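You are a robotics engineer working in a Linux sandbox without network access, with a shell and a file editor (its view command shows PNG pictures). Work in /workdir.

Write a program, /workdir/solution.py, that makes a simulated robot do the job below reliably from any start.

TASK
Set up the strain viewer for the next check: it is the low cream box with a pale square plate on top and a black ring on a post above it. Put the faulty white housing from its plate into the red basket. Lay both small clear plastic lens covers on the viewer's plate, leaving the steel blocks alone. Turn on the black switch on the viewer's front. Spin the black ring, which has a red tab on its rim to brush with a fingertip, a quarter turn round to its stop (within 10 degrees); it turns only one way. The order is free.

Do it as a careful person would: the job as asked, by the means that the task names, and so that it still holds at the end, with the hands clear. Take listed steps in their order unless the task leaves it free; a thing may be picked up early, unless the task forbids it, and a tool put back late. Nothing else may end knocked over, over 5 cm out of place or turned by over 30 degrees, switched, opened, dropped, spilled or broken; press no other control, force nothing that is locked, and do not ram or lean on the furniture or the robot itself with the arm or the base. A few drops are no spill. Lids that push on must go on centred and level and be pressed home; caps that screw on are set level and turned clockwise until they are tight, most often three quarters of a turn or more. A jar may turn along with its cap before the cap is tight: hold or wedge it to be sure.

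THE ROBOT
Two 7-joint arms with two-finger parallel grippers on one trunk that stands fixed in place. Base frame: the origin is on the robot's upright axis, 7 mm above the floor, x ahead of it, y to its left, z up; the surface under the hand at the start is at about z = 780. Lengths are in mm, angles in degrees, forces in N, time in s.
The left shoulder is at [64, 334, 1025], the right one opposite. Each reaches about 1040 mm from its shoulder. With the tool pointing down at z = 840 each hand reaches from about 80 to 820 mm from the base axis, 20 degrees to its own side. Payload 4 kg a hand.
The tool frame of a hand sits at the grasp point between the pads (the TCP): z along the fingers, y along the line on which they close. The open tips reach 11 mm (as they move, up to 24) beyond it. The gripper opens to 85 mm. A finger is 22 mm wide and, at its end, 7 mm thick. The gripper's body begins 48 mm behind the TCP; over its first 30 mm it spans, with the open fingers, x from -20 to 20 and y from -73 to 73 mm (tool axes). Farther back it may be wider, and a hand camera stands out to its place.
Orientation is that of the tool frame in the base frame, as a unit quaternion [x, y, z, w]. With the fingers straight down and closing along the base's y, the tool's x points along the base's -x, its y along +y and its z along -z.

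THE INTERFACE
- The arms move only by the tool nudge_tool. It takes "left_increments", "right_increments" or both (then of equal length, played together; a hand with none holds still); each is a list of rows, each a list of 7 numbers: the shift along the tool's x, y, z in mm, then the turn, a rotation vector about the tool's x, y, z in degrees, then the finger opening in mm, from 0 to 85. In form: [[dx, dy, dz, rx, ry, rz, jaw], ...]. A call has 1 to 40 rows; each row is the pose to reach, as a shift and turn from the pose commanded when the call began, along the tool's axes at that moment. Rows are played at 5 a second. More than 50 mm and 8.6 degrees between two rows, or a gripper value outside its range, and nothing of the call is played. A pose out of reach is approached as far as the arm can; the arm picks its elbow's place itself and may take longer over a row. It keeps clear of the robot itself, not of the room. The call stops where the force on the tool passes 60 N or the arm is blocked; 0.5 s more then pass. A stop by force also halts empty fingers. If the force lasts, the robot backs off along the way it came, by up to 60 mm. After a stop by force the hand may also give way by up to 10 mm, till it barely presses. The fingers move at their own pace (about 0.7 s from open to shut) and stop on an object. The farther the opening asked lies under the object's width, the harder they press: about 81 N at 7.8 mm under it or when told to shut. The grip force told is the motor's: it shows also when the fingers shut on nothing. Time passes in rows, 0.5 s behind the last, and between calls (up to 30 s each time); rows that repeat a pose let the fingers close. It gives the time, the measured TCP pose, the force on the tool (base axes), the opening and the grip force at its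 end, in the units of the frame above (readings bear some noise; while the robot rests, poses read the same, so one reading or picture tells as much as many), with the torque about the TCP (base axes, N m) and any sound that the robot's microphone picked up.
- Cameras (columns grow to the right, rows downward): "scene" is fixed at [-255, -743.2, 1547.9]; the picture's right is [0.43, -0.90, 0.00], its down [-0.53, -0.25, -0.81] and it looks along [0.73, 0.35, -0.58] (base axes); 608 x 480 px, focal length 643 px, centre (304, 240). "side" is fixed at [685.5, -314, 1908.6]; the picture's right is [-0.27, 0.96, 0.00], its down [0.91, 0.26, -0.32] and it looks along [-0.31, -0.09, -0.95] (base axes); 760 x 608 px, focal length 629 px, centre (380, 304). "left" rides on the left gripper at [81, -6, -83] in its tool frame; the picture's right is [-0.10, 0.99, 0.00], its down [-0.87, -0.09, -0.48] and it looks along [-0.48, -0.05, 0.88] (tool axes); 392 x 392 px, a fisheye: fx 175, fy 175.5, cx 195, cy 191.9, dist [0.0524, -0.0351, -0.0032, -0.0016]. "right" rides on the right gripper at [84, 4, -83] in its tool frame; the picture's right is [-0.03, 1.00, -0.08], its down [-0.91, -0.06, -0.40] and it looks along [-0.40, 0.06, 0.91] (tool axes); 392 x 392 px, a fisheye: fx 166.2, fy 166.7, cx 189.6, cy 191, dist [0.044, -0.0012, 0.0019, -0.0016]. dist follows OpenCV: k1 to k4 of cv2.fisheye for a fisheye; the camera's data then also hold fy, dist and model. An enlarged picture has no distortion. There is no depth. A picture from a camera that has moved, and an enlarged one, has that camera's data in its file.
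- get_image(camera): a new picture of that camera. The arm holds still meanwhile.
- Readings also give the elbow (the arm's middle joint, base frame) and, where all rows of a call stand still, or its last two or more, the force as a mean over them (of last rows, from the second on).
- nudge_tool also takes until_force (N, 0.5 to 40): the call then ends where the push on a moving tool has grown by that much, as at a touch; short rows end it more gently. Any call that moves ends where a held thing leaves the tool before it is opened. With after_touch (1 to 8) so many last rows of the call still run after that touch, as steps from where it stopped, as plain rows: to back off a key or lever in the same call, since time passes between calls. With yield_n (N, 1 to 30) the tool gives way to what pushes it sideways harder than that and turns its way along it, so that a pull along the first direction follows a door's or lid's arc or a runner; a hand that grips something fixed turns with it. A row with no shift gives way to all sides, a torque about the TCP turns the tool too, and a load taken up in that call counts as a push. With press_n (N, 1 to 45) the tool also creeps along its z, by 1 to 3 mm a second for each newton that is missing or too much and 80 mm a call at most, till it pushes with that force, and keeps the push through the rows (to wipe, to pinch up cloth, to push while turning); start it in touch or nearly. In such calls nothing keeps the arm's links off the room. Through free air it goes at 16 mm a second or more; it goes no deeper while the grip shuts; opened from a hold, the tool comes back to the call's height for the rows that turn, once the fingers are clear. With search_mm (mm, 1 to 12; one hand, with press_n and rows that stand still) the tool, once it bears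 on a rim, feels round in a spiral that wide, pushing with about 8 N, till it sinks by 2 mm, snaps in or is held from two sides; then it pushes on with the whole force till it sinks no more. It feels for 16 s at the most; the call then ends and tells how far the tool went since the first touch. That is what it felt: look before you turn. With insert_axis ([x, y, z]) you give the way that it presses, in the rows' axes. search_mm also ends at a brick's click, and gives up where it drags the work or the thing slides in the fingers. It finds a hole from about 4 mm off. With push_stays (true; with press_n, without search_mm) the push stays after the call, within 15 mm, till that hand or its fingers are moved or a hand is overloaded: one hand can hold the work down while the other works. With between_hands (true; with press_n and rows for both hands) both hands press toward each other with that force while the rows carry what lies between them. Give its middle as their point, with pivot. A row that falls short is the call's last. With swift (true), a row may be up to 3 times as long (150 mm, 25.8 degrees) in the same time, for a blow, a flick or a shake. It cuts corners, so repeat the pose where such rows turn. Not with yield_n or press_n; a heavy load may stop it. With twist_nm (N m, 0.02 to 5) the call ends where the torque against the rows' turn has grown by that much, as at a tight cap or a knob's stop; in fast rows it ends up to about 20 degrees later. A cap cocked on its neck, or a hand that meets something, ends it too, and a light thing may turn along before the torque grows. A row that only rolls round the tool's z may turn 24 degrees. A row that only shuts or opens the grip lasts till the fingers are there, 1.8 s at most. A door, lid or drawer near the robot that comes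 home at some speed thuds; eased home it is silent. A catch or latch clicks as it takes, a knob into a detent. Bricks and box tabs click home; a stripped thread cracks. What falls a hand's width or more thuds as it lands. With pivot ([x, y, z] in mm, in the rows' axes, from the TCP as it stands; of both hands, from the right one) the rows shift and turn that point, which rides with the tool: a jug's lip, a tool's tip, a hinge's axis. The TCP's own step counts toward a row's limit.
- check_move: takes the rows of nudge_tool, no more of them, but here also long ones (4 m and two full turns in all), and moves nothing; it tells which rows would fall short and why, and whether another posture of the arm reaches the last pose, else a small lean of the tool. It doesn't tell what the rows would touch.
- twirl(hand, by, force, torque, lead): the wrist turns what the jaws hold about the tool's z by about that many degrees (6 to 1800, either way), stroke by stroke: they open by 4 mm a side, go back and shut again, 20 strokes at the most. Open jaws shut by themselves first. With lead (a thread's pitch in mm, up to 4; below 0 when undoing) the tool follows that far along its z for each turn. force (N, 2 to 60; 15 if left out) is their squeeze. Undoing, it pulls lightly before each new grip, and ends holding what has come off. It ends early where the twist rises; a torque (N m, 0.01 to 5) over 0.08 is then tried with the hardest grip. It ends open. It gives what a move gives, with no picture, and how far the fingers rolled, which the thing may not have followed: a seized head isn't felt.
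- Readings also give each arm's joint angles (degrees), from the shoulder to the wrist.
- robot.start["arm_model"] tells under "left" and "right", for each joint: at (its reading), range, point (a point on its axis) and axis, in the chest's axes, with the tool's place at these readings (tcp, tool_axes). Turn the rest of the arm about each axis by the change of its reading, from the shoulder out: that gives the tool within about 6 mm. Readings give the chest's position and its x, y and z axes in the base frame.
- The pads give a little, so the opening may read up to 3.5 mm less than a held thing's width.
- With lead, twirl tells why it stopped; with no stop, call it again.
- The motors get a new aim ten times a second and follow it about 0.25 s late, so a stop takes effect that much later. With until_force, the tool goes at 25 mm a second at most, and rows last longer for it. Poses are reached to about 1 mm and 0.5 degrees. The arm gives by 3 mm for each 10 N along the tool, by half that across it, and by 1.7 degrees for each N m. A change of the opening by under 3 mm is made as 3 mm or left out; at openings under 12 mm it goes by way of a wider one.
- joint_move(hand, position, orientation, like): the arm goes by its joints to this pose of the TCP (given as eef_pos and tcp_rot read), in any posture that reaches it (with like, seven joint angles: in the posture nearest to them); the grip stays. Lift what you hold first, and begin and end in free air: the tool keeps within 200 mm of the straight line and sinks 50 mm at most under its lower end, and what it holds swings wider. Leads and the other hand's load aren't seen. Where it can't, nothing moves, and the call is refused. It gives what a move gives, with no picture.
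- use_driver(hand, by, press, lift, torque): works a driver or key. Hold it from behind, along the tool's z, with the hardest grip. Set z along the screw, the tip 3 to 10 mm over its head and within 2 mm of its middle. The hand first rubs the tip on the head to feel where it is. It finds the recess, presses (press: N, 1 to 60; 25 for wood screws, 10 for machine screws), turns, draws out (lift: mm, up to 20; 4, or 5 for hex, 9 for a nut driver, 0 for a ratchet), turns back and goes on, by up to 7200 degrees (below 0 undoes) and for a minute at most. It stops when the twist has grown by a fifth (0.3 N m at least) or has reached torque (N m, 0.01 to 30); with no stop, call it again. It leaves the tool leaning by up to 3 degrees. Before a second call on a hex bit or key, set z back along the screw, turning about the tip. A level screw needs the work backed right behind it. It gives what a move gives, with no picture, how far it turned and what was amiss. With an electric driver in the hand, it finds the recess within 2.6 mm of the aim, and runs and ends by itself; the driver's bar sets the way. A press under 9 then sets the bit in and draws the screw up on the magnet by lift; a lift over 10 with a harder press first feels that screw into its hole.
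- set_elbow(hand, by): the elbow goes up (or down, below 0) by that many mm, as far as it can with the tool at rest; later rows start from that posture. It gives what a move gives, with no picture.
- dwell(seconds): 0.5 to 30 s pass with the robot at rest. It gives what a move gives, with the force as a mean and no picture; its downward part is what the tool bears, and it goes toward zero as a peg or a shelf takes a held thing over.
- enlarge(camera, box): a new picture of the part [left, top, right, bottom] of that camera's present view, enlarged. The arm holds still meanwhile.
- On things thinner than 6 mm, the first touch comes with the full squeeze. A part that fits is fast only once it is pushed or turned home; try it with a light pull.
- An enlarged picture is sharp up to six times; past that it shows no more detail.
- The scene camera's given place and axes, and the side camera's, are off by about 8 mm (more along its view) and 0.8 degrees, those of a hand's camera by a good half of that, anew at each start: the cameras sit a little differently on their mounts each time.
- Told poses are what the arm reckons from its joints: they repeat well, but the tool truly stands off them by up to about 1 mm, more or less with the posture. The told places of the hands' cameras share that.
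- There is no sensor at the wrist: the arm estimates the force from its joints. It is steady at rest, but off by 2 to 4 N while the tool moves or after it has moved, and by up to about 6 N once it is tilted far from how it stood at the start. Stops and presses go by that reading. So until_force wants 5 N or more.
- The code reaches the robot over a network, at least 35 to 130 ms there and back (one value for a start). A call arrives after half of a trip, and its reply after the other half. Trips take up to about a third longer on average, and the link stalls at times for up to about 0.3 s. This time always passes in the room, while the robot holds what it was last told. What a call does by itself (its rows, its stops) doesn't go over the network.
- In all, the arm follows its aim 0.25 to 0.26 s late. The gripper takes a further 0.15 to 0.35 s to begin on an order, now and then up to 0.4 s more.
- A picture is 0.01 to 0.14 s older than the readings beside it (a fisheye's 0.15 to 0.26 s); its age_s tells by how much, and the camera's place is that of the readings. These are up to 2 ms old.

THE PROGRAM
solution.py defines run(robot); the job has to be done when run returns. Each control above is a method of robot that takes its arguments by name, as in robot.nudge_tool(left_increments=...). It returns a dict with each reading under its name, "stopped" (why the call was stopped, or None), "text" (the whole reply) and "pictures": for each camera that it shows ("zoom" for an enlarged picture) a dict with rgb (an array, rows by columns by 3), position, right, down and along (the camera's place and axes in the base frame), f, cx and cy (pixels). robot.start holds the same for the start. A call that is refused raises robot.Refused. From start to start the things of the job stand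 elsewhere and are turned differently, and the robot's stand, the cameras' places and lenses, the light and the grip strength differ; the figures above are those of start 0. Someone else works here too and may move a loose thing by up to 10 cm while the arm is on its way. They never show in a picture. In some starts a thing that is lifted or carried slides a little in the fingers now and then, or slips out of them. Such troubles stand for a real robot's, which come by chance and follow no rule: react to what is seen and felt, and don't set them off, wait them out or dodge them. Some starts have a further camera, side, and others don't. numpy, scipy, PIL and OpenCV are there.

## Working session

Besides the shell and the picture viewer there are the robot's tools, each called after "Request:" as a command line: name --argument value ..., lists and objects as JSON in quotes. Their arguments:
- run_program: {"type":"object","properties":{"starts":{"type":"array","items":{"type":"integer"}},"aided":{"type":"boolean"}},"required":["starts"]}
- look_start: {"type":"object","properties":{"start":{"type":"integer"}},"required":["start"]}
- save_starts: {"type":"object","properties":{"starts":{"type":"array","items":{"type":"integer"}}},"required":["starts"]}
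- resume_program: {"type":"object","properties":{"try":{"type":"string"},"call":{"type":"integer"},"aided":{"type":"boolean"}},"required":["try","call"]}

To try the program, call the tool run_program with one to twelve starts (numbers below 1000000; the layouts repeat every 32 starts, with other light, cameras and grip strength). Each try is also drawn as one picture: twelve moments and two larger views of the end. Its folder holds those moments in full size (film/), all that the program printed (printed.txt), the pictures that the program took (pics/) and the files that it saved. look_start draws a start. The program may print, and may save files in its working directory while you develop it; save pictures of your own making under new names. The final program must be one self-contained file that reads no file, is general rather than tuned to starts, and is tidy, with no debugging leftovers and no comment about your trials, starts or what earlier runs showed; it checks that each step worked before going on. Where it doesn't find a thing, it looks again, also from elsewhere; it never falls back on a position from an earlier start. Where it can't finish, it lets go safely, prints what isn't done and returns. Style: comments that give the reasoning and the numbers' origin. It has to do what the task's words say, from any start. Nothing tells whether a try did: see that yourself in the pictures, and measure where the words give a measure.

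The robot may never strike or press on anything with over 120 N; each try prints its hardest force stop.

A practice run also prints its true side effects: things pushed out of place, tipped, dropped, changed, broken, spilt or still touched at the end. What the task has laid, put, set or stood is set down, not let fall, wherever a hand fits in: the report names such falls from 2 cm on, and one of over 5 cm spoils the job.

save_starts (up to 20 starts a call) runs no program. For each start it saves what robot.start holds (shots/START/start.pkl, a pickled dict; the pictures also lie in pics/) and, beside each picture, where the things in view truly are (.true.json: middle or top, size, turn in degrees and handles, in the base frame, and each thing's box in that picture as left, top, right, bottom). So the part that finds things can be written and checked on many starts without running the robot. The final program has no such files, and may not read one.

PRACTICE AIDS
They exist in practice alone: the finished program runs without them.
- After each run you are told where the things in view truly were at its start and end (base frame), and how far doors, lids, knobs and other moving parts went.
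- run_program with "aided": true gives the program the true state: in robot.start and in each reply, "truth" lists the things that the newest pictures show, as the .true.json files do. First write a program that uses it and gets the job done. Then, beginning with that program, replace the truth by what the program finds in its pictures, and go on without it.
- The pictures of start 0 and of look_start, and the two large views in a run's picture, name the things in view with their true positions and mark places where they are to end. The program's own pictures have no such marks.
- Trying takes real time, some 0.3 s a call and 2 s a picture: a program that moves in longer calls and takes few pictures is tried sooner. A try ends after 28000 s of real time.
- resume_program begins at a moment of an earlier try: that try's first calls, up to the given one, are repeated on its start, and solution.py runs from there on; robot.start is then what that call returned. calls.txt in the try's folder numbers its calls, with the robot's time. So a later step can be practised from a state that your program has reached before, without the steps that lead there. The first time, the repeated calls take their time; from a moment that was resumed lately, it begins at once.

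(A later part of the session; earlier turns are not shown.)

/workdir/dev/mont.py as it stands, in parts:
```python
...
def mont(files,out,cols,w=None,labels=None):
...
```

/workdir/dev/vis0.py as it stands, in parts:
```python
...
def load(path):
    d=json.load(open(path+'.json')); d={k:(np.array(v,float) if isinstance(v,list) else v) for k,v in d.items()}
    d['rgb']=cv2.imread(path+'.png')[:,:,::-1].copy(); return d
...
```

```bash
    body=Body(robot); eyes=AidedEyes(robot,body); job=Job(body,eyes); trace(job)
    put=job.put; lg=job.let_go
    def inhand(t,grip,label):
        eyes.shoot(eyes.hand,apply(body.tool(job.arm)@np.linalg.inv(grip.tool),corners((-50,-45,-15),(50,45,35))),(label,eyes.names[t],grip.tool))
        d=eyes.T[eyes.names[t]]; e=apply(body.tool(job.arm)@np.linalg.inv(grip.tool),[0,0,t.kind.size[2]/2*t.place.scale])
        if np.linalg.norm(d['centre']-e)>3: print('  inhand',label,t.kind.name,np.round(d['centre']-e),d['tilt'],body.width(job.arm))
    def put2(t,grip,spots,st):
        inhand(t,grip,'lifted'); return put(t,grip,spots,lambda:(inhand(t,grip,'carried'),st())[1])
    job.put=put2
    try: job.run()
    finally: pickle.dump(eyes.log,open('log.pkl','wb'))
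E
cat > fake.py <<'E'
"""kinematic stand-in for the robot, to test the planning offline"""
import sys,copy,time
from truths import truth,start
exec(open('lib.py').read()); exec(open('aided.py').read())
class Fake:
    class Refused(Exception): pass
    def __init__(s,n):
        s.start=start(n); s.T=truth(n); s.start['truth']=list(s.T.values()); s.arms={h:Arm(h,s.start) for h in('left','right')}
        s.q={h:a.read_joints(s.start) for h,a in s.arms.items()}; s.w=dict(left=85,right=85); s.t=0; s.held=None
    def reply(s):
        r=dict(stopped=None,text='',time=round(s.t))
        for h,a in s.arms.items():
            P=a.forward(s.q[h])[0][0]; r.update({h+'_eef_pos':P[:3,3],h+'_tcp_rot':Rotation.from_matrix(P[:3,:3]).as_quat(),h+'_joint angles':np.degrees(s.q[h]),h+'_width':s.w[h],h+'_ft_force':[0,0,0]})
        return r
    def joint_move(s,hand,position,orientation,like):
        s.t+=.8+np.abs(np.degrees(s.q[hand])-like).max()/20; s.q[hand]=np.radians(like); return s.reply()
    def nudge_tool(s,until_force=None,**k):
        (key,rows),=k.items(); h=key.split('_')[0]; a=s.arms[h]; P=a.forward(s.q[h])[0][0]; s.t+=.5+.2*len(rows)
        for r in rows:
            G=P@pose(Rotation.from_rotvec(r[3:6],degrees=True).as_matrix(),r[:3]); q,ok=a.follow(s.q[h][None],G[None]); s.q[h]=q[0]
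            if not ok[0] or a.slack(q)[0]<0: print('  FAKE: out of reach')
        s.w[h]=r[6]; return s.reply()
def fake_run(n,seed=None):
    R=Fake(n); body=Body(R); eyes=AidedEyes(R,body,False); job=Job(body,eyes); trace(job); sc=eyes.scene
    def settruth(t,p): eyes.T[eyes.names[t]].update(centre=[p.x,p.y,0],foot_top_z=[p.z,0],yaw=p.yaw)
    if seed is not None:
        rg=np.random.default_rng(seed); eyes.find_viewer(); eyes.search()
        for t in (sc.housing,*sc.covers):
            for _ in range(50):
                p=t.place.moved(rg.uniform(30,100)*heading(rg.uniform(0,360)))._replace(yaw=rg.uniform(-180,180))
                if sc.is_free(t,p,8): t.place=p; settruth(t,p); break
    for t in eyes.names:
        def mv(p,t=t): t.place=p; settruth(t,p)
        t.moved_to=mv
    job.holding=lambda: R.held is not None
    sj=body.set_jaw
    def set_jaw(arm,o):
        R.held=1 if job.way_out and o<body.jaw[arm] and o>0 else None
        return sj(arm,o)
    body.set_jaw=set_jaw
    eyes.find_viewer(); eyes.search(); print('LAYOUT',n,seed,[(np.round(sc.viewer.to_model(t.place.foot)[:2]).tolist(),round(t.place.yaw-sc.viewer.yaw)) for t in eyes.names])
    wc=job.work_control
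    def work(read,strokes,opening,touch,guard):
        def st(a,b):
            eyes.T['strain viewer switch' if opening else 'strain viewer filter ring']['now']=90; return strokes(a,b)
        return wc(read,st,opening,touch,guard)
    job.work_control=work
    t0=time.time(); job.run(); print('  sim',round(R.t),'cpu',round(time.time()-t0),flush=True)
if __name__=='__main__':
    for a in sys.argv[1:]:
        fake_run(*map(int,a.split(':')))
E
./build.sh aided.py; export OMP_NUM_THREADS=1 OPENBLAS_NUM_THREADS=1; python3 fake.py 0 7 > a.txt 2>&1 & python3 fake.py 25 27 22 > b.txt 2>&1; wait; cat a.txt b.txt
```

```text
LAYOUT 0 None [([-66.0, 51.0], 88), ([-19.0, 321.0], 144), ([109.0, -184.0], -77), ([223.0, 176.0], 13)]
  plan 20 housing (np.float64(7.4), 0, 37, 'dn') 3s
  plan 65 lens cover (np.float64(6.2), 270, 44, 'dn') 5s
  plan 98 lens cover (np.float64(6.1), 90, 37, 'dn') 8s
The strain viewer is set up.
  sim 176 cpu 22
LAYOUT 7 None [([49.0, 47.0], 132), ([-28.0, 333.0], 27), ([40.0, -174.0], 110), ([191.0, -15.0], 2)]
  plan 23 housing (np.float64(7.3), -10, 37, 'dn') 2s
  plan 65 lens cover (np.float64(6.1), 90, 44, 'dn') 3s
  plan 107 lens cover None 1s
  plan 107 lens cover None 1s
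Trying again: the hand can't get at the lens cover.
  plan 108 lens cover None 1s
  plan 108 lens cover None 1s
Trying again: the hand can't get at the lens cover.
  plan 109 lens cover None 1s
  plan 109 lens cover None 1s
Trying again: the hand can't get at the lens cover.
  plan 110 lens cover None 1s
  plan 110 lens cover None 1s
Trying again: the hand can't get at the lens cover.
  plan 110 lens cover None 1s
  plan 110 lens cover None 1s
Trying again: the hand can't get at the lens cover.
  plan 111 lens cover None 1s
  plan 111 lens cover None 1s
Trying again: the hand can't get at the lens cover.
  plan 112 lens cover None 1s
  plan 112 lens cover None 1s
Trying again: the hand can't get at the lens cover.
  plan 113 lens cover None 1s
  plan 113 lens cover None 1s
Trying again: the hand can't get at the lens cover.
Could not lay the other lens cover on the plate: the lens cover didn't get there in eight tries.
Not done: lay the other lens cover on the plate.
  sim 157 cpu 24
LAYOUT 25 None [([55.0, 3.0], 24), ([-123.0, 274.0], 107), ([-130.0, -159.0], -113), ([278.0, 141.0], 21)]
  plan 28 housing None 1s
  plan 28 housing None 1s
  plan 49 housing (np.float64(11.0), 190, 44, 'dn') 1s
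  plan 98 lens cover (np.float64(5.6), 0, 44, 'dn') 5s
  plan 132 lens cover (np.float64(6.2), 90, 37, 'dn') 5s
The strain viewer is set up.
  sim 211 cpu 23
LAYOUT 27 None [([-26.0, 60.0], -47), ([-82.0, 256.0], 127), ([-53.0, -149.0], 31), ([323.0, 53.0], 10)]
  plan 26 housing None 1s
  plan 26 housing (np.float64(8.8), -10, 57, 'up') 1s
  plan 70 housing (np.float64(7.5), 180, 20, 'up') 3s
  plan 123 lens cover (np.float64(7.6), 260, 37, 'dn') 3s
  plan 156 lens cover (np.float64(13.1), 250, 57, 'up') 1s
The strain viewer is set up.
  sim 245 cpu 19
LAYOUT 22 None [([70.0, 31.0], 79), ([-12.0, 316.0], 178), ([-139.0, -246.0], 17), ([-93.0, 165.0], -54)]
  plan 23 housing (np.float64(8.2), 0, 30, 'dn') 3s
  plan 61 lens cover (np.float64(5.2), 180, 37, 'dn') 7s
  plan 99 lens cover None 4s
  plan 99 lens cover (np.float64(5.1), 180, 5, 'dn') 3s
  plan 135 lens cover (np.float64(6.7), 180, 30, 'dn') 7s
The strain viewer is set up.
  sim 218 cpu 33
```

```bash
cd /workdir/dev; export OMP_NUM_THREADS=1 OPENBLAS_NUM_THREADS=1; (python3 fake.py $(for n in $(seq 0 31); do echo $n:1; done) > a.txt 2>&1 &)
```

```text
(no output)
```

Request:
run_program --starts '[1,2,3,4,5,6]' --aided true

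```text
start 1: the program ran to its end; ended at 413 s after 352 calls; force stops 0; side effects: none; picture: runs/007_start1/film.png
truly, at the start (base frame, mm): faulty housing middle [661.0, -590.0, 993.0], turned -99.0 degrees; reject basket middle [485.0, -177.0, 917.0], turned 176.0 degrees; sample lens cover middle [536.0, -799.0, 893.0], turned 21.0 degrees; strain viewer stage top [595.0, -549.0, 983.0], turned -88.0 degrees; dull lens cover middle [533.0, -329.0, 893.0], turned -60.0 degrees; strain viewer switch middle [473.0, -554.0, 940.0], turned to 0.0 degrees (shut 0.0, open 90.0); strain viewer filter ring middle [587.0, -549.0, 1190.0], turned to 0.0 degrees (shut 0.0, open 90.0); colour record sheet middle [397.0, 554.0, 885.0], its own corners [[307.0, 656.0, 884.0], [337.0, 432.0, 884.0], [486.0, 452.0, 884.0], [457.0, 676.0, 884.0]], 100% lying open; thickness gauge plunger middle [551.0, 43.0, 1156.0], slid to -0.0 (shut 0.0, open 49.0)
truly, at the end (base frame, mm): faulty housing middle [483.0, -172.0, 898.0], turned -83.0 degrees; reject basket middle [485.0, -177.0, 917.0], turned 176.0 degrees; sample lens cover middle [565.0, -582.0, 992.0], turned 47.0 degrees; strain viewer stage top [595.0, -549.0, 983.0], turned -88.0 degrees; dull lens cover middle [561.0, -519.0, 992.0], turned -28.0 degrees; strain viewer switch middle [473.0, -554.0, 940.0], turned to 89.5 degrees (shut 0.0, open 90.0); strain viewer filter ring middle [590.0, -552.0, 1190.0], turned to 90.0 degrees (shut 0.0, open 90.0); colour record sheet middle [397.0, 554.0, 885.0], its own corners [[307.0, 656.0, 884.0], [337.0, 432.0, 884.0], [486.0, 452.0, 884.0], [457.0, 676.0, 884.0]], 100% lying open; thickness gauge plunger middle [551.0, 43.0, 1156.0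], slid to -0.0 (shut 0.0, open 49.0)
truly, parts that move: strain viewer switch turns from 0 (shut) to 90 (open) degrees: 0 at the start, 0 to 89.5 on the way, 89.5 at the end; strain viewer filter ring turns from 0 (shut) to 90 (open) degrees: 0 at the start, 0 to 90 on the way, 90 at the end; thickness gauge plunger slides from 0 (shut) to 49 (open) mm: -0 at the start, -0 to -0 on the way, -0 at the end; test bench third drawer slides from 0 (shut) to 371 (open) mm: 0 at the start, 0 to 0 on the way, 0 at the end
  ! joint_move 10.5 None F [-1.6, -1.3, -0.3] w 85.1 dq 10 []
  plan 21.3 housing (np.float64(12.0), -20, 44, 'dn') 2s
  inhand lifted housing [0. 5. 1.] 177 52.5
  inhand carried housing [-3.  5.  2.] 176 52.5
  TRUTH 63.4 faulty housing [-92. 354.   3.] -83 tilt 180 expected off [-3.  6. -1.]
  plan 69.0 lens cover (np.float64(5.1), 180, 44, 'dn') 5s
  TRUTH 104.6 sample lens cover [-29. -30.  92.] 47 tilt 0 expected off [0. 0. 0.]
  plan 110.2 lens cover (np.float64(8.8), 270, 44, 'dn') 3s
Trying again: the robot refused a move (it found no way there; nothing moved).
  TRUTH 147.9 dull lens cover [-50. 206.   0.] -61 tilt 0 expected off [ 2. -0.  0.]
  plan 147.9 lens cover (np.float64(8.9), 270, 44, 'dn') 6s
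Trying again: the robot refused a move (it found no way there; nothing moved).
  TRUTH 185.5 dull lens cover [-50. 206.   0.] -61 tilt 0 expected off [-0. -0.  0.]
  plan 185.5 lens cover (np.float64(8.9), 270, 44, 'dn') 4s
Trying again: the fingers missed the lens cover.
  TRUTH 213.2 dull lens cover [-140.  182.    0.] -55 tilt 0 expected off [-95. -29.   0.]
  plan 213.2 lens cover (np.float64(8.1), 270, 30, 'dn') 6s
Trying again: the robot refused a move (it found no way there; nothing moved).
  TRUTH 251.0 dull lens cover [-139.  181.    0.] -55 tilt 0 expected off [-0. -1.  0.]
  plan 251.0 lens cover (np.float64(8.1), 270, 30, 'dn') 7s
Trying again: the robot refused a move (it found no way there; nothing moved).
  TRUTH 288.5 dull lens cover [-138.  181.    0.] -55 tilt 0 expected off [ 1. -0.  0.]
  plan 288.5 lens cover (np.float64(8.1), 270, 30, 'dn') 9s
  ! nudge_tool 312.2 stopped in row 5 (right hand): the held thing left the tool; the commanded pose is now the measured one F [-0.1, -1.4, 0.2] w 52.5 dq 0 []
Trying again: the robot refused a move (it found no way there; nothing moved).
  TRUTH 319.4 dull lens cover [-174.  164.    0.] -45 tilt 180 expected off [-38. -20.   0.]
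  plan 319.4 lens cover (np.float64(7.7), 180, 30, 'dn') 7s
  TRUTH 365.2 dull lens cover [-31.  29.  92.] -28 tilt 180 expected off [-2.  0.  0.]
The strain viewer is set up.

start 2: the program ran to its end; ended at 212 s after 216 calls; force stops 0; side effects: none; picture: runs/007_start2/film.png
truly, at the start (base frame, mm): faulty housing middle [556.0, -522.0, 977.0], turned -149.0 degrees; reject basket middle [435.0, -216.0, 901.0], turned -8.0 degrees; sample lens cover middle [308.0, -772.0, 878.0], turned -54.0 degrees; strain viewer stage top [509.0, -572.0, 966.0], turned -92.0 degrees; dull lens cover middle [891.0, -401.0, 878.0], turned -144.0 degrees; strain viewer switch middle [389.0, -567.0, 924.0], turned to 0.0 degrees (shut 0.0, open 90.0); strain viewer filter ring middle [501.0, -571.0, 1170.0], turned to 0.0 degrees (shut 0.0, open 90.0); colour record sheet middle [406.0, 524.0, 870.0], its own corners [[327.0, 632.0, 869.0], [337.0, 410.0, 869.0], [485.0, 417.0, 869.0], [475.0, 639.0, 869.0]], 100% lying open; thickness gauge plunger middle [515.0, 11.0, 1137.0], slid to -0.0 (shut 0.0, open 48.0)
truly, at the end (base frame, mm): faulty housing middle [437.0, -215.0, 883.0], turned -88.0 degrees; reject basket middle [435.0, -216.0, 901.0], turned -8.0 degrees; sample lens cover middle [477.0, -602.0, 975.0], turned -47.0 degrees; strain viewer stage top [509.0, -572.0, 966.0], turned -92.0 degrees; dull lens cover middle [541.0, -544.0, 975.0], turned 163.0 degrees; strain viewer switch middle [389.0, -567.0, 924.0], turned to 90.0 degrees (shut 0.0, open 90.0); strain viewer filter ring middle [504.0, -574.0, 1170.0], turned to 90.0 degrees (shut 0.0, open 90.0); colour record sheet middle [406.0, 524.0, 870.0], its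 own corners [[327.0, 632.0, 869.0], [337.0, 410.0, 869.0], [485.0, 417.0, 869.0], [475.0, 639.0, 869.0]], 100% lying open; thickness gauge plunger middle [515.0, 11.0, 1137.0], slid to -0.0 (shut 0.0, open 48.0)
truly, parts that move: strain viewer switch turns from 0 (shut) to 90 (open) degrees: 0 at the start, 0 to 90 on the way, 90 at the end; strain viewer filter ring turns from 0 (shut) to 90 (open) degrees: 0 at the start, 0 to 90 on the way, 90 at the end; thickness gauge plunger slides from 0 (shut) to 48 (open) mm: -0 at the start, -0 to -0 on the way, -0 at the end; test bench third drawer slides from 0 (shut) to 365 (open) mm: 0 at the start, 0 to 0 on the way, 0 at the end
  plan 26.4 housing (np.float64(9.2), 190, 20, 'dn') 4s
  TRUTH 69.1 faulty housing [-80. 334.   3.] -88 tilt 0 expected off [ 2.  1. -1.]
  plan 75.2 lens cover (np.float64(5.6), 270, 37, 'dn') 7s
  TRUTH 118.8 sample lens cover [-29. -29.  92.] -47 tilt 0 expected off [-0. -0.  0.]
  plan 125.4 lens cover (np.float64(7.7), 270, 44, 'up') 3s
  TRUTH 164.2 dull lens cover [29. 27. 92.] 163 tilt 0 expected off [ 0. -1.  0.]
The strain viewer is set up.

start 3: the program ran to its end; ended at 246 s after 226 calls; force stops 0; side effects: none; picture: runs/007_start3/film.png
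truly, at the start (base frame, mm): faulty housing middle [499.0, -473.0, 948.0], turned -49.0 degrees; reject basket middle [859.0, -626.0, 874.0], turned -175.0 degrees; sample lens cover middle [671.0, -264.0, 851.0], turned 17.0 degrees; strain viewer stage top [567.0, -481.0, 938.0], turned 135.0 degrees; dull lens cover middle [397.0, -626.0, 851.0], turned -111.0 degrees; strain viewer switch middle [650.0, -398.0, 896.0], turned to 0.0 degrees (shut 0.0, open 90.0); strain viewer filter ring middle [572.0, -475.0, 1136.0], turned to 0.0 degrees (shut 0.0, open 90.0); force test stand down button middle [525.0, 520.0, 924.0], slid to -0.0 (shut 0.0, open 4.0); force test stand crosshead middle [469.0, 701.0, 1176.0], slid to 0.0 (shut 0.0, open 114.0)
truly, at the end (base frame, mm): faulty housing middle [912.0, -621.0, 856.0], turned 5.0 degrees; reject basket middle [859.0, -626.0, 874.0], turned -175.0 degrees; sample lens cover middle [567.0, -439.0, 946.0], turned 0.0 degrees; strain viewer stage top [567.0, -481.0, 938.0], turned 135.0 degrees; dull lens cover middle [568.0, -524.0, 946.0], turned -90.0 degrees; strain viewer switch middle [650.0, -398.0, 896.0], turned to 90.0 degrees (shut 0.0, open 90.0); strain viewer filter ring middle [569.0, -475.0, 1136.0], turned to 90.0 degrees (shut 0.0, open 90.0); force test stand down button middle [525.0, 520.0, 924.0], slid to -0.0 (shut 0.0, open 4.0); force test stand crosshead middle [469.0, 701.0, 1176.0], slid to 0.0 (shut 0.0, open 114.0)
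truly, parts that move: strain viewer switch turns from 0 (shut) to 90 (open) degrees: 0 at the start, 0 to 90 on the way, 90 at the end; strain viewer filter ring turns from 0 (shut) to 90 (open) degrees: 0 at the start, 0 to 90 on the way, 90 at the end; force test stand down button slides from 0 (shut) to 4 (open) mm: -0 at the start, -0 to -0 on the way, -0 at the end; force test stand crosshead slides from 0 (shut) to 114 (open) mm: 0 at the start, 0 to 0 on the way, 0 at the end; test bench third drawer slides from 0 (shut) to 356 (open) mm: 0 at the start, 0 to 0 on the way, 0 at the end; thickness gauge plunger slides from 0 (shut) to 46 (open) mm: -0 at the start, -0 to -0 on the way, -0 at the end
  plan 34.0 housing (np.float64(12.8), 180, 57, 'up') 7s
  TRUTH 87.0 faulty housing [-140.  332.    3.] 5 tilt 0 expected off [ 1.  0. -1.]
  plan 94.5 lens cover (np.float64(5.7), 90, 37, 'dn') 6s
  TRUTH 136.8 sample lens cover [-29. -29.  92.] 0 tilt 0 expected off [ 0. -0.  0.]
  plan 143.9 lens cover (np.float64(7.9), 0, 30, 'dn') 7s
  TRUTH 198.2 dull lens cover [29. 30. 92.] -90 tilt 0 expected off [ 0. -1.  0.]
The strain viewer is set up.

start 4: the program ran to its end; ended at 238 s after 233 calls; force stops 0; side effects: none; picture: runs/007_start4/film.png
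truly, at the start (base frame, mm): faulty housing middle [539.0, -435.0, 964.0], turned 16.0 degrees; reject basket middle [316.0, -64.0, 890.0], turned 111.0 degrees; sample lens cover middle [561.0, -668.0, 866.0], turned -132.0 degrees; strain viewer stage top [510.0, -489.0, 954.0], turned -88.0 degrees; dull lens cover middle [727.0, -273.0, 866.0], turned 48.0 degrees; strain viewer switch middle [392.0, -494.0, 912.0], turned to 0.0 degrees (shut 0.0, open 90.0); strain viewer filter ring middle [502.0, -489.0, 1154.0], turned to 0.0 degrees (shut 0.0, open 90.0); thickness gauge plunger middle [470.0, 83.0, 1122.0], slid to -0.0 (shut 0.0, open 47.0); colour record sheet middle [322.0, 578.0, 858.0], its own corners [[236.0, 678.0, 858.0], [263.0, 460.0, 858.0], [408.0, 479.0, 858.0], [381.0, 696.0, 858.0]], 100% lying open
truly, at the end (base frame, mm): faulty housing middle [278.0, -24.0, 872.0], turned 141.0 degrees; reject basket middle [316.0, -64.0, 890.0], turned 111.0 degrees; sample lens cover middle [480.0, -520.0, 962.0], turned -118.0 degrees; strain viewer stage top [510.0, -489.0, 954.0], turned -88.0 degrees; dull lens cover middle [539.0, -458.0, 962.0], turned 2.0 degrees; strain viewer switch middle [392.0, -494.0, 912.0], turned to 90.0 degrees (shut 0.0, open 90.0); strain viewer filter ring middle [505.0, -492.0, 1154.0], turned to 90.0 degrees (shut 0.0, open 90.0); thickness gauge plunger middle [470.0, 83.0, 1122.0], slid to -0.0 (shut 0.0, open 47.0); colour record sheet middle [322.0, 578.0, 858.0], its own corners [[236.0, 678.0, 858.0], [263.0, 460.0, 858.0], [408.0, 479.0, 858.0], [381.0, 696.0, 858.0]], 100% lying open
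truly, parts that move: strain viewer switch turns from 0 (shut) to 90 (open) degrees: 0 at the start, 0 to 90 on the way, 90 at the end; strain viewer filter ring turns from 0 (shut) to 90 (open) degrees: 0 at the start, 0 to 90 on the way, 90 at the end; thickness gauge plunger slides from 0 (shut) to 47 (open) mm: -0 at the start, -0 to -0 on the way, -0 at the end; light booth light selector turns from 0 (shut) to 120 (open) degrees: 0 at the start, 0 to 0 on the way, 0 at the end; test bench third drawer slides from 0 (shut) to 359 (open) mm: 0 at the start, 0 to 0 on the way, 0 at the end
  plan 24.9 housing (np.float64(10.9), 180, 44, 'dn') 2s
  inhand carried housing [-0. -0. -4.] 3 50.0
  TRUTH 66.9 faulty housing [-207.  454.    3.] 141 tilt 0 expected off [ 1.  0. -1.]
  plan 74.4 lens cover (np.float64(5.4), 0, 37, 'dn') 6s
  TRUTH 114.7 sample lens cover [-30. -29.  92.] -118 tilt 0 expected off [-1. -0.  0.]
  plan 123.2 lens cover (np.float64(5.9), 90, 37, 'dn') 6s
Trying again: the fingers missed the lens cover.
  TRUTH 154.1 dull lens cover [211. 130.  -0.] 50 tilt 0 expected off [ -2. -73.   0.]
  plan 154.1 lens cover (np.float64(6.3), 90, 37, 'dn') 6s
  TRUTH 192.2 dull lens cover [29. 29. 92.] 2 tilt 0 expected off [-1. -0.  0.]
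The strain viewer is set up.

start 5: the program ran to its end; ended at 467 s after 396 calls; force stops 1, the hardest at 73 N; side effects: none; picture: runs/007_start5/film.png
truly, at the start (base frame, mm): faulty housing middle [583.0, -384.0, 869.0], turned -6.0 degrees; reject basket middle [398.0, -159.0, 801.0], turned 9.0 degrees; sample lens cover middle [443.0, -605.0, 780.0], turned 51.0 degrees; strain viewer stage top [529.0, -448.0, 860.0], turned -84.0 degrees; dull lens cover middle [877.0, -226.0, 780.0], turned -66.0 degrees; strain viewer switch middle [422.0, -460.0, 822.0], turned to 0.0 degrees (shut 0.0, open 90.0); strain viewer filter ring middle [522.0, -449.0, 1042.0], turned to 0.0 degrees (shut 0.0, open 90.0); thickness gauge plunger middle [456.0, 69.0, 1012.0], slid to -0.0 (shut 0.0, open 43.0)
truly, at the end (base frame, mm): faulty housing middle [396.0, -141.0, 785.0], turned 94.0 degrees; reject basket middle [398.0, -159.0, 801.0], turned 9.0 degrees; sample lens cover middle [505.0, -479.0, 867.0], turned 66.0 degrees; strain viewer stage top [529.0, -448.0, 860.0], turned -84.0 degrees; dull lens cover middle [890.0, -230.0, 780.0], turned -67.0 degrees; strain viewer switch middle [422.0, -460.0, 822.0], turned to 47.1 degrees (shut 0.0, open 90.0); strain viewer filter ring middle [522.0, -449.0, 1042.0], turned to 0.0 degrees (shut 0.0, open 90.0); light booth light selector middle [436.0, 382.0, 1199.0], turned to -0.0 degrees (shut 0.0, open 120.0); colour record sheet middle [291.0, 510.0, 773.0], its own corners [[206.0, 595.0, 772.0], [245.0, 399.0, 772.0], [376.0, 425.0, 772.0], [337.0, 621.0, 772.0]], 100% lying open
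truly, parts that move: strain viewer switch turns from 0 (shut) to 90 (open) degrees: 0 at the start, 0 to 47.1 on the way, 47.1 at the end; strain viewer filter ring turns from 0 (shut) to 90 (open) degrees: 0 at the start, 0 to 0 on the way, 0 at the end; thickness gauge plunger slides from 0 (shut) to 43 (open) mm: -0 at the start, -0 to -0 on the way, -0 at the end; test bench third drawer slides from 0 (shut) to 327 (open) mm: 0 at the start, 0 to 0 on the way, 0 at the end; light booth light selector turns from 0 (shut) to 120 (open) degrees: -0 at the start, -0 to -0 on the way, -0 at the end
hing moved).
  TRUTH 170.7 dull lens cover [391. 194.  -1.] -66 tilt 0 expected off [ 0. -1. -1.]
  plan 170.7 lens cover (np.float64(8.2), 270, 37, 'dn') 4s
Trying again: the robot refused a move (it found no way there; nothing moved).
  TRUTH 204.8 dull lens cover [391. 193.  -1.] -67 tilt 0 expected off [-1. -0. -1.]
  plan 204.8 lens cover (np.float64(8.2), 270, 37, 'dn') 4s
Trying again: the robot refused a move (it found no way there; nothing moved).
  TRUTH 237.3 dull lens cover [392. 192.  -1.] -67 tilt 0 expected off [-1. -1. -1.]
  plan 237.3 lens cover (np.float64(8.2), 270, 37, 'dn') 3s
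Trying again: the robot refused a move (it found no way there; nothing moved).
  TRUTH 269.6 dull lens cover [394. 191.  -1.] -67 tilt 0 expected off [ 1. -0. -1.]
  plan 269.6 lens cover (np.float64(8.2), 270, 37, 'dn') 5s
Trying again: the robot refused a move (it found no way there; nothing moved).
  TRUTH 302.1 dull lens cover [396. 190.  -1.] -67 tilt 0 expected off [ 0.  0. -1.]
  plan 302.1 lens cover (np.float64(8.2), 270, 37, 'dn') 3s
Trying again: the robot refused a move (it found no way there; nothing moved).
  TRUTH 340.1 dull lens cover [397. 189.  -1.] -67 tilt 0 expected off [ 0. -1. -1.]
  plan 340.1 lens cover (np.float64(8.2), 270, 37, 'dn') 3s
Trying again: the robot refused a move (it found no way there; nothing moved).
  TRUTH 378.6 dull lens cover [400. 189.  -1.] -67 tilt 0 expected off [ 1.  0. -1.]
  plan 378.6 lens cover (np.float64(8.2), 270, 37, 'dn') 3s
Trying again: the robot refused a move (it found no way there; nothing moved).
Could not lay the other lens cover on the plate: the lens cover didn't get there in eight tries.
  ! nudge_tool 429.0 None F [-1.5, 15.7, 4.3] w 52.4 dq 0 []
  ! nudge_tool 438.4 None F [-3.0, 17.6, 4.5] w 52.8 dq 0 []
  ! nudge_tool 447.5 None F [-4.4, 19.1, 6.2] w 52.8 dq 0 []
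Could not turn on the switch: the robot refused a move (44 is not a number from 0.5 to 40).
  ! nudge_tool 456.2 None F [-2.7, 17.9, 2.4] w 14.8 dq 0 []
  ! joint_move 458.6 stopped (right hand): the force on the tool passed its limit at 73 N (the readings are from after the stop); t F [2.4, -1.0, -6.0] w 10.0 dq 28 []
Could not spin the ring to its stop: the arm was stopped on its way: stopped (right hand): the force on the tool passed its limit at 73 N (the readings are from after the stop); the commanded pose is now the measured one.
Not done: lay the other lens cover on the plate; turn on the switch; spin the ring to its stop.

start 6: the program ran to its end; ended at 201 s after 226 calls; force stops 0; side effects: none; picture: runs/007_start6/film.png
truly, at the start (base frame, mm): faulty housing middle [721.0, -526.0, 967.0], turned -101.0 degrees; reject basket middle [496.0, -287.0, 892.0], turned 14.0 degrees; sample lens cover middle [480.0, -650.0, 868.0], turned 95.0 degrees; strain viewer stage top [669.0, -545.0, 957.0], turned -84.0 degrees; dull lens cover middle [782.0, -298.0, 868.0], turned -13.0 degrees; strain viewer switch middle [550.0, -558.0, 915.0], turned to 0.0 degrees (shut 0.0, open 90.0); strain viewer filter ring middle [661.0, -546.0, 1158.0], turned to 0.0 degrees (shut 0.0, open 90.0); light booth light selector middle [566.0, 374.0, 1333.0], turned to 0.0 degrees (shut 0.0, open 120.0); colour record sheet middle [405.0, 515.0, 860.0], its own corners [[311.0, 609.0, 860.0], [354.0, 393.0, 860.0], [498.0, 421.0, 860.0], [455.0, 638.0, 860.0]], 100% lying open; thickness gauge plunger middle [588.0, 28.0, 1126.0], slid to -0.0 (shut 0.0, open 47.0)
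truly, at the end (base frame, mm): faulty housing middle [495.0, -286.0, 874.0], turned -75.0 degrees; reject basket middle [496.0, -287.0, 892.0], turned 14.0 degrees; sample lens cover middle [636.0, -519.0, 965.0], turned 126.0 degrees; strain viewer stage top [669.0, -545.0, 957.0], turned -84.0 degrees; dull lens cover middle [696.0, -511.0, 965.0], turned -99.0 degrees; strain viewer switch middle [550.0, -558.0, 915.0], turned to 90.0 degrees (shut 0.0, open 90.0); strain viewer filter ring middle [661.0, -546.0, 1158.0], turned to 0.0 degrees (shut 0.0, open 90.0); light booth light selector middle [566.0, 374.0, 1333.0], turned to 0.0 degrees (shut 0.0, open 120.0); colour record sheet middle [405.0, 515.0, 860.0], its own corners [[311.0, 609.0, 860.0], [354.0, 393.0, 860.0], [498.0, 421.0, 860.0], [455.0, 638.0, 860.0]], 100% lying open; thickness gauge plunger middle [588.0, 28.0, 1126.0], slid to -0.0 (shut 0.0, open 47.0)
truly, parts that move: strain viewer switch turns from 0 (shut) to 90 (open) degrees: 0 at the start, 0 to 90 on the way, 90 at the end; strain viewer filter ring turns from 0 (shut) to 90 (open) degrees: 0 at the start, 0 to 0 on the way, 0 at the end; light booth light selector turns from 0 (shut) to 120 (open) degrees: 0 at the start, 0 to 0 on the way, 0 at the end; thickness gauge plunger slides from 0 (shut) to 47 (open) mm: -0 at the start, -0 to -0 on the way, -0 at the end; test bench third drawer slides from 0 (shut) to 362 (open) mm: 0 at the start, 0 to 0 on the way, 0 at the end
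  plan 24.7 housing (np.float64(8.4), 190, 30, 'dn') 2s
  TRUTH 68.0 faulty housing [-139.  262.    3.] -75 tilt 0 expected off [-1.  0. -2.]
  plan 70.8 lens cover (np.float64(5.5), 0, 30, 'dn') 8s
  TRUTH 109.2 sample lens cover [-29.  28.  92.] 126 tilt 0 expected off [ 0. -1.  0.]
  plan 111.6 lens cover (np.float64(7.9), 180, 37, 'dn') 3s
  TRUTH 152.0 dull lens cover [29. 29. 92.] -99 tilt 0 expected off [ 0. -0.  0.]
Could not turn on the switch: the robot refused a move (44 is not a number from 0.5 to 40).
  ! nudge_tool 192.4 None F [-5.7, 15.8, 0.6] w 4.8 dq 0 []
  ! joint_move 194.3 stopped (right hand): the held thing left the tool; the commanded pose is now the measured one F [-2.0, -1.7, 1.5] w 0.0 dq 17 []
Could not spin the ring to its stop: the arm was stopped on its way: stopped (right hand): the held thing left the tool; the commanded pose is now the measured one.
Not done: turn on the switch; spin the ring to its stop.
```

```bash
cd /workdir/dev; cat > logs.py <<'E'
import pickle,glob,cv2,numpy as np
def load_log(run):
    d=f'/workdir/runs/{run}'; L=pickle.load(open(d+'/log.pkl','rb')); F=sorted(glob.glob(d+'/pics/*_zoom.png'),key=lambda f:int(f.split('/')[-1].split('_')[0]))
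    assert len(L)==len(F),(len(L),len(F))
    for e,f in zip(L,F): e['file']=f; e['tag']=e['label'] if isinstance(e['label'],str) else e['label'][0]
    return L
def pic(e): return dict(e['pic'],rgb=cv2.imread(e['file'])[:,:,::-1].copy())
E
python3 - <<'E'
from logs import *; from mont import *
L=load_log('007_start5'); S=[e for e in L if e['tag']=='switch' and e['cam']=='right']
print([(e['reading']['time'],e['fresh'],e['reading']['right_tcp_rot']) for e in S])
L=load_log('007_start4'); C=[e for e in L if e['tag'] in('confirm','near','wide') and e['label'][1].startswith('dull')]
for e in C: print(e['cam'],e['tag'],e['reading']['time'],'dull lens cover' in e['fresh'],e['T']['dull lens cover']['centre'])
C=C[:8]
mont([e['file'] for e in S+C],'m1.png',4,w=380,labels=[f"{e['tag']} {e['cam']} {e['reading']['time']}" for e in S+C])
E
grep -n "" ../runs/007_start5/calls.txt | sed -n '150,190p'; cat a.txt | grep -v "plan.*float" | uniq | head -70
```

```text
[(430.8, ['faulty housing', 'reject basket', 'sample lens cover', 'strain viewer stage', 'dull lens cover', 'strain viewer switch', 'strain viewer filter ring', 'test bench third drawer', 'colour record sheet'], [-0.058, 0.989, -0.096, 0.092]), (440.2, ['faulty housing', 'reject basket', 'sample lens cover', 'strain viewer stage', 'dull lens cover', 'strain viewer switch', 'strain viewer filter ring', 'test bench third drawer', 'colour record sheet'], [-0.055, 0.989, -0.1, 0.095]), (449.3, ['faulty housing', 'reject basket', 'sample lens cover', 'strain viewer stage', 'dull lens cover', 'strain viewer switch', 'strain viewer filter ring', 'test bench third drawer', 'colour record sheet'], [-0.057, 0.99, -0.096, 0.092])]
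side wide 123.2 True [727.0, -273.0, 866.0]
right near 123.2 True [727.0, -273.0, 866.0]
scene near 123.2 True [727.0, -273.0, 866.0]
side wide 138.7 True [727.0, -273.0, 866.0]
right confirm 138.7 True [727.0, -273.0, 866.0]
scene confirm 138.7 True [727.0, -273.0, 866.0]
side wide 154.1 True [725.0, -346.0, 866.0]
right near 154.1 True [725.0, -346.0, 866.0]
scene near 154.1 True [725.0, -346.0, 866.0]
side wide 163.0 True [725.0, -346.0, 866.0]
right confirm 163.0 True [725.0, -346.0, 866.0]
scene confirm 163.0 True [725.0, -346.0, 866.0]
side wide 192.2 True [539.0, -458.0, 962.0]
right near 192.2 True [539.0, -458.0, 962.0]
scene near 192.2 True [539.0, -458.0, 962.0]
150:150 100.1 s joint_move
151:151 100.2 s enlarge
152:152 100.3 s enlarge
153:153 100.4 s enlarge
154:154 104.6 s nudge_tool
155:155 106.8 s nudge_tool
156:156 109.3 s nudge_tool
157:157 109.4 s enlarge
158:158 110.7 s joint_move
159:159 112.2 s joint_move
160:160 112.2 s enlarge
161:161 117.5 s nudge_tool
162:162 119.6 s nudge_tool
163:163 122.2 s nudge_tool
164:164 124.6 s nudge_tool
165:165 126.2 s joint_move
166:166 126.2 s enlarge
167:167 126.4 s enlarge
168:168 126.5 s enlarge
169:169 126.6 s enlarge
170:170 126.7 s enlarge
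171:171 128.7 s joint_move
172:172 131.1 s joint_move
173:173 133.2 s joint_move
174:174 133.3 s enlarge
175:175 133.4 s enlarge
176:176 133.5 s enlarge
177:177 133.6 s enlarge
178:178 133.7 s enlarge
179:179 140.0 s nudge_tool
180:180 143.4 s joint_move
181:181 143.5 s enlarge
182:182 143.6 s enlarge
183:183 143.7 s enlarge
184:184 147.9 s nudge_tool
185:185 150.2 s nudge_tool
186:186 152.6 s nudge_tool
187:187 152.7 s enlarge
188:188 154.8 s joint_move
189:189 155.0 s enlarge
190:190 156.9 s joint_move
LAYOUT 0 1 [([-0.0, 33.0], -125), ([-19.0, 321.0], 144), ([111.0, -217.0], 17), ([239.0, 123.0], -68)]
The strain viewer is set up.
  sim 179 cpu 22
LAYOUT 1 1 [([29.0, 44.0], -30), ([-90.0, 349.0], 174), ([-130.0, -184.0], 16), ([-51.0, 177.0], 12)]
The strain viewer is set up.
  sim 177 cpu 18
LAYOUT 2 1 [([44.0, 19.0], 16), ([-82.0, 333.0], -6), ([-169.0, -244.0], -69), ([392.0, 219.0], -33)]
The strain viewer is set up.
  sim 188 cpu 17
LAYOUT 3 1 [([12.0, 5.0], -353), ([-101.0, 299.0], -400), ([-201.0, -160.0], -207), ([237.0, 5.0], -211)]
  plan 24 housing None 1s
The strain viewer is set up.
  sim 241 cpu 33
LAYOUT 4 1 [([29.0, 20.0], 12), ([-172.0, 414.0], 109), ([53.0, -223.0], -73), ([256.0, 243.0], -37)]
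The strain viewer is set up.
  sim 177 cpu 18
LAYOUT 5 1 [([61.0, 28.0], 8), ([-105.0, 317.0], 3), ([-100.0, -210.0], -77), ([390.0, 241.0], 84)]
  plan 28 housing None 1s
The strain viewer is set up.
  sim 209 cpu 25
LAYOUT 6 1 [([-14.0, 65.0], 12), ([-138.0, 261.0], 8), ([-192.0, -111.0], 8), ([138.0, 172.0], -77)]
The strain viewer is set up.
  sim 179 cpu 18
LAYOUT 7 1 [([47.0, 14.0], 10), ([-28.0, 333.0], 27), ([50.0, -229.0], -75), ([238.0, 30.0], -39)]
The strain viewer is set up.
  sim 179 cpu 12
LAYOUT 8 1 [([-3.0, -22.0], -34), ([-165.0, 311.0], -87), ([-207.0, -3.0], 91), ([295.0, 283.0], 174)]
The strain viewer is set up.
  sim 170 cpu 17
LAYOUT 9 1 [([-12.0, -26.0], -40), ([-137.0, 300.0], -6), ([-48.0, -202.0], 85), ([216.0, 148.0], 168)]
The strain viewer is set up.
  sim 181 cpu 16
LAYOUT 10 1 [([45.0, 40.0], -129), ([-96.0, 300.0], -87), ([-213.0, -79.0], -72), ([249.0, 86.0], -36)]
The strain viewer is set up.
  sim 176 cpu 20
LAYOUT 11 1 [([61.0, 25.0], -131), ([-111.0, 281.0], 151), ([-194.0, -137.0], 11), ([313.0, 38.0], -74)]
The strain viewer is set up.
  sim 175 cpu 18
LAYOUT 12 1 [([10.0, 6.0], -122), ([-111.0, 277.0], 16), ([-200.0, -85.0], -22), ([132.0, 183.0], 24)]
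The strain viewer is set up.
  sim 181 cpu 23
LAYOUT 13 1 [([38.0, 9.0], 16), ([-95.0, 335.0], 166), ([-140.0, -199.0], -33), ([246.0, 216.0], 92)]
The strain viewer is set up.
  sim 180 cpu 22
LAYOUT 14 1 [([-40.0, 49.0], -23), ([-135.0, 251.0], 109), ([39.0, -217.0], 19), ([239.0, -17.0], -66)]
The strain viewer is set up.
  sim 184 cpu 13
LAYOUT 15 1 [([-25.0, -20.0], -172), ([-44.0, 206.0], -176), ([75.0, -203.0], -257), ([220.0, 79.0], -96)]
The strain viewer is set up.
  sim 192 cpu 20
LAYOUT 16 1 [([-11.0, 40.0], 17), ([-67.0, 282.0], -130), ([59.0, -206.0], -36), ([330.0, 144.0], 89)]
The strain viewer is set up.
  sim 181 cpu 14
LAYOUT 17 1 [([26.0, 22.0], 12), ([4.0, 329.0], 71), ([-30.0, -224.0], -73), ([407.0, 296.0], -37)]
The strain viewer is set up.
  sim 180 cpu 17
LAYOUT 18 1 [([24.0, -49.0], -129), ([-13.0, 381.0], -177), ([-18.0, -173.0], 17), ([181.0, 177.0], 13)]
The strain viewer is set up.
  sim 180 cpu 16
LAYOUT 19 1 [([32.0, -49.0], -135), ([-154.0, 236.0], -93), ([-182.0, 53.0], -35), ([63.0, 358.0], 7)]
The strain viewer is set up.
  sim 188 cpu 20
LAYOUT 20 1 [([-2.0, 8.0], -126), ([-26.0, 264.0], -11), ([-162.0, -147.0], 20), ([154.0, 210.0], 16)]
The strain viewer is set up.
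  sim 196 cpu 42
LAYOUT 21 1 [([-41.0, 67.0], 16), ([-87.0, 256.0], -12), ([-183.0, -191.0], -37), ([272.0, 36.0], 88)]
The strain viewer is set up.
  sim 174 cpu 19
LAYOUT 22 1 [([0.0, 73.0], 20), ([-12.0, 316.0], 178), ([-103.0, -202.0], -33), ([-98.0, 206.0], 92)]
  plan 119 lens cover None 2s
```

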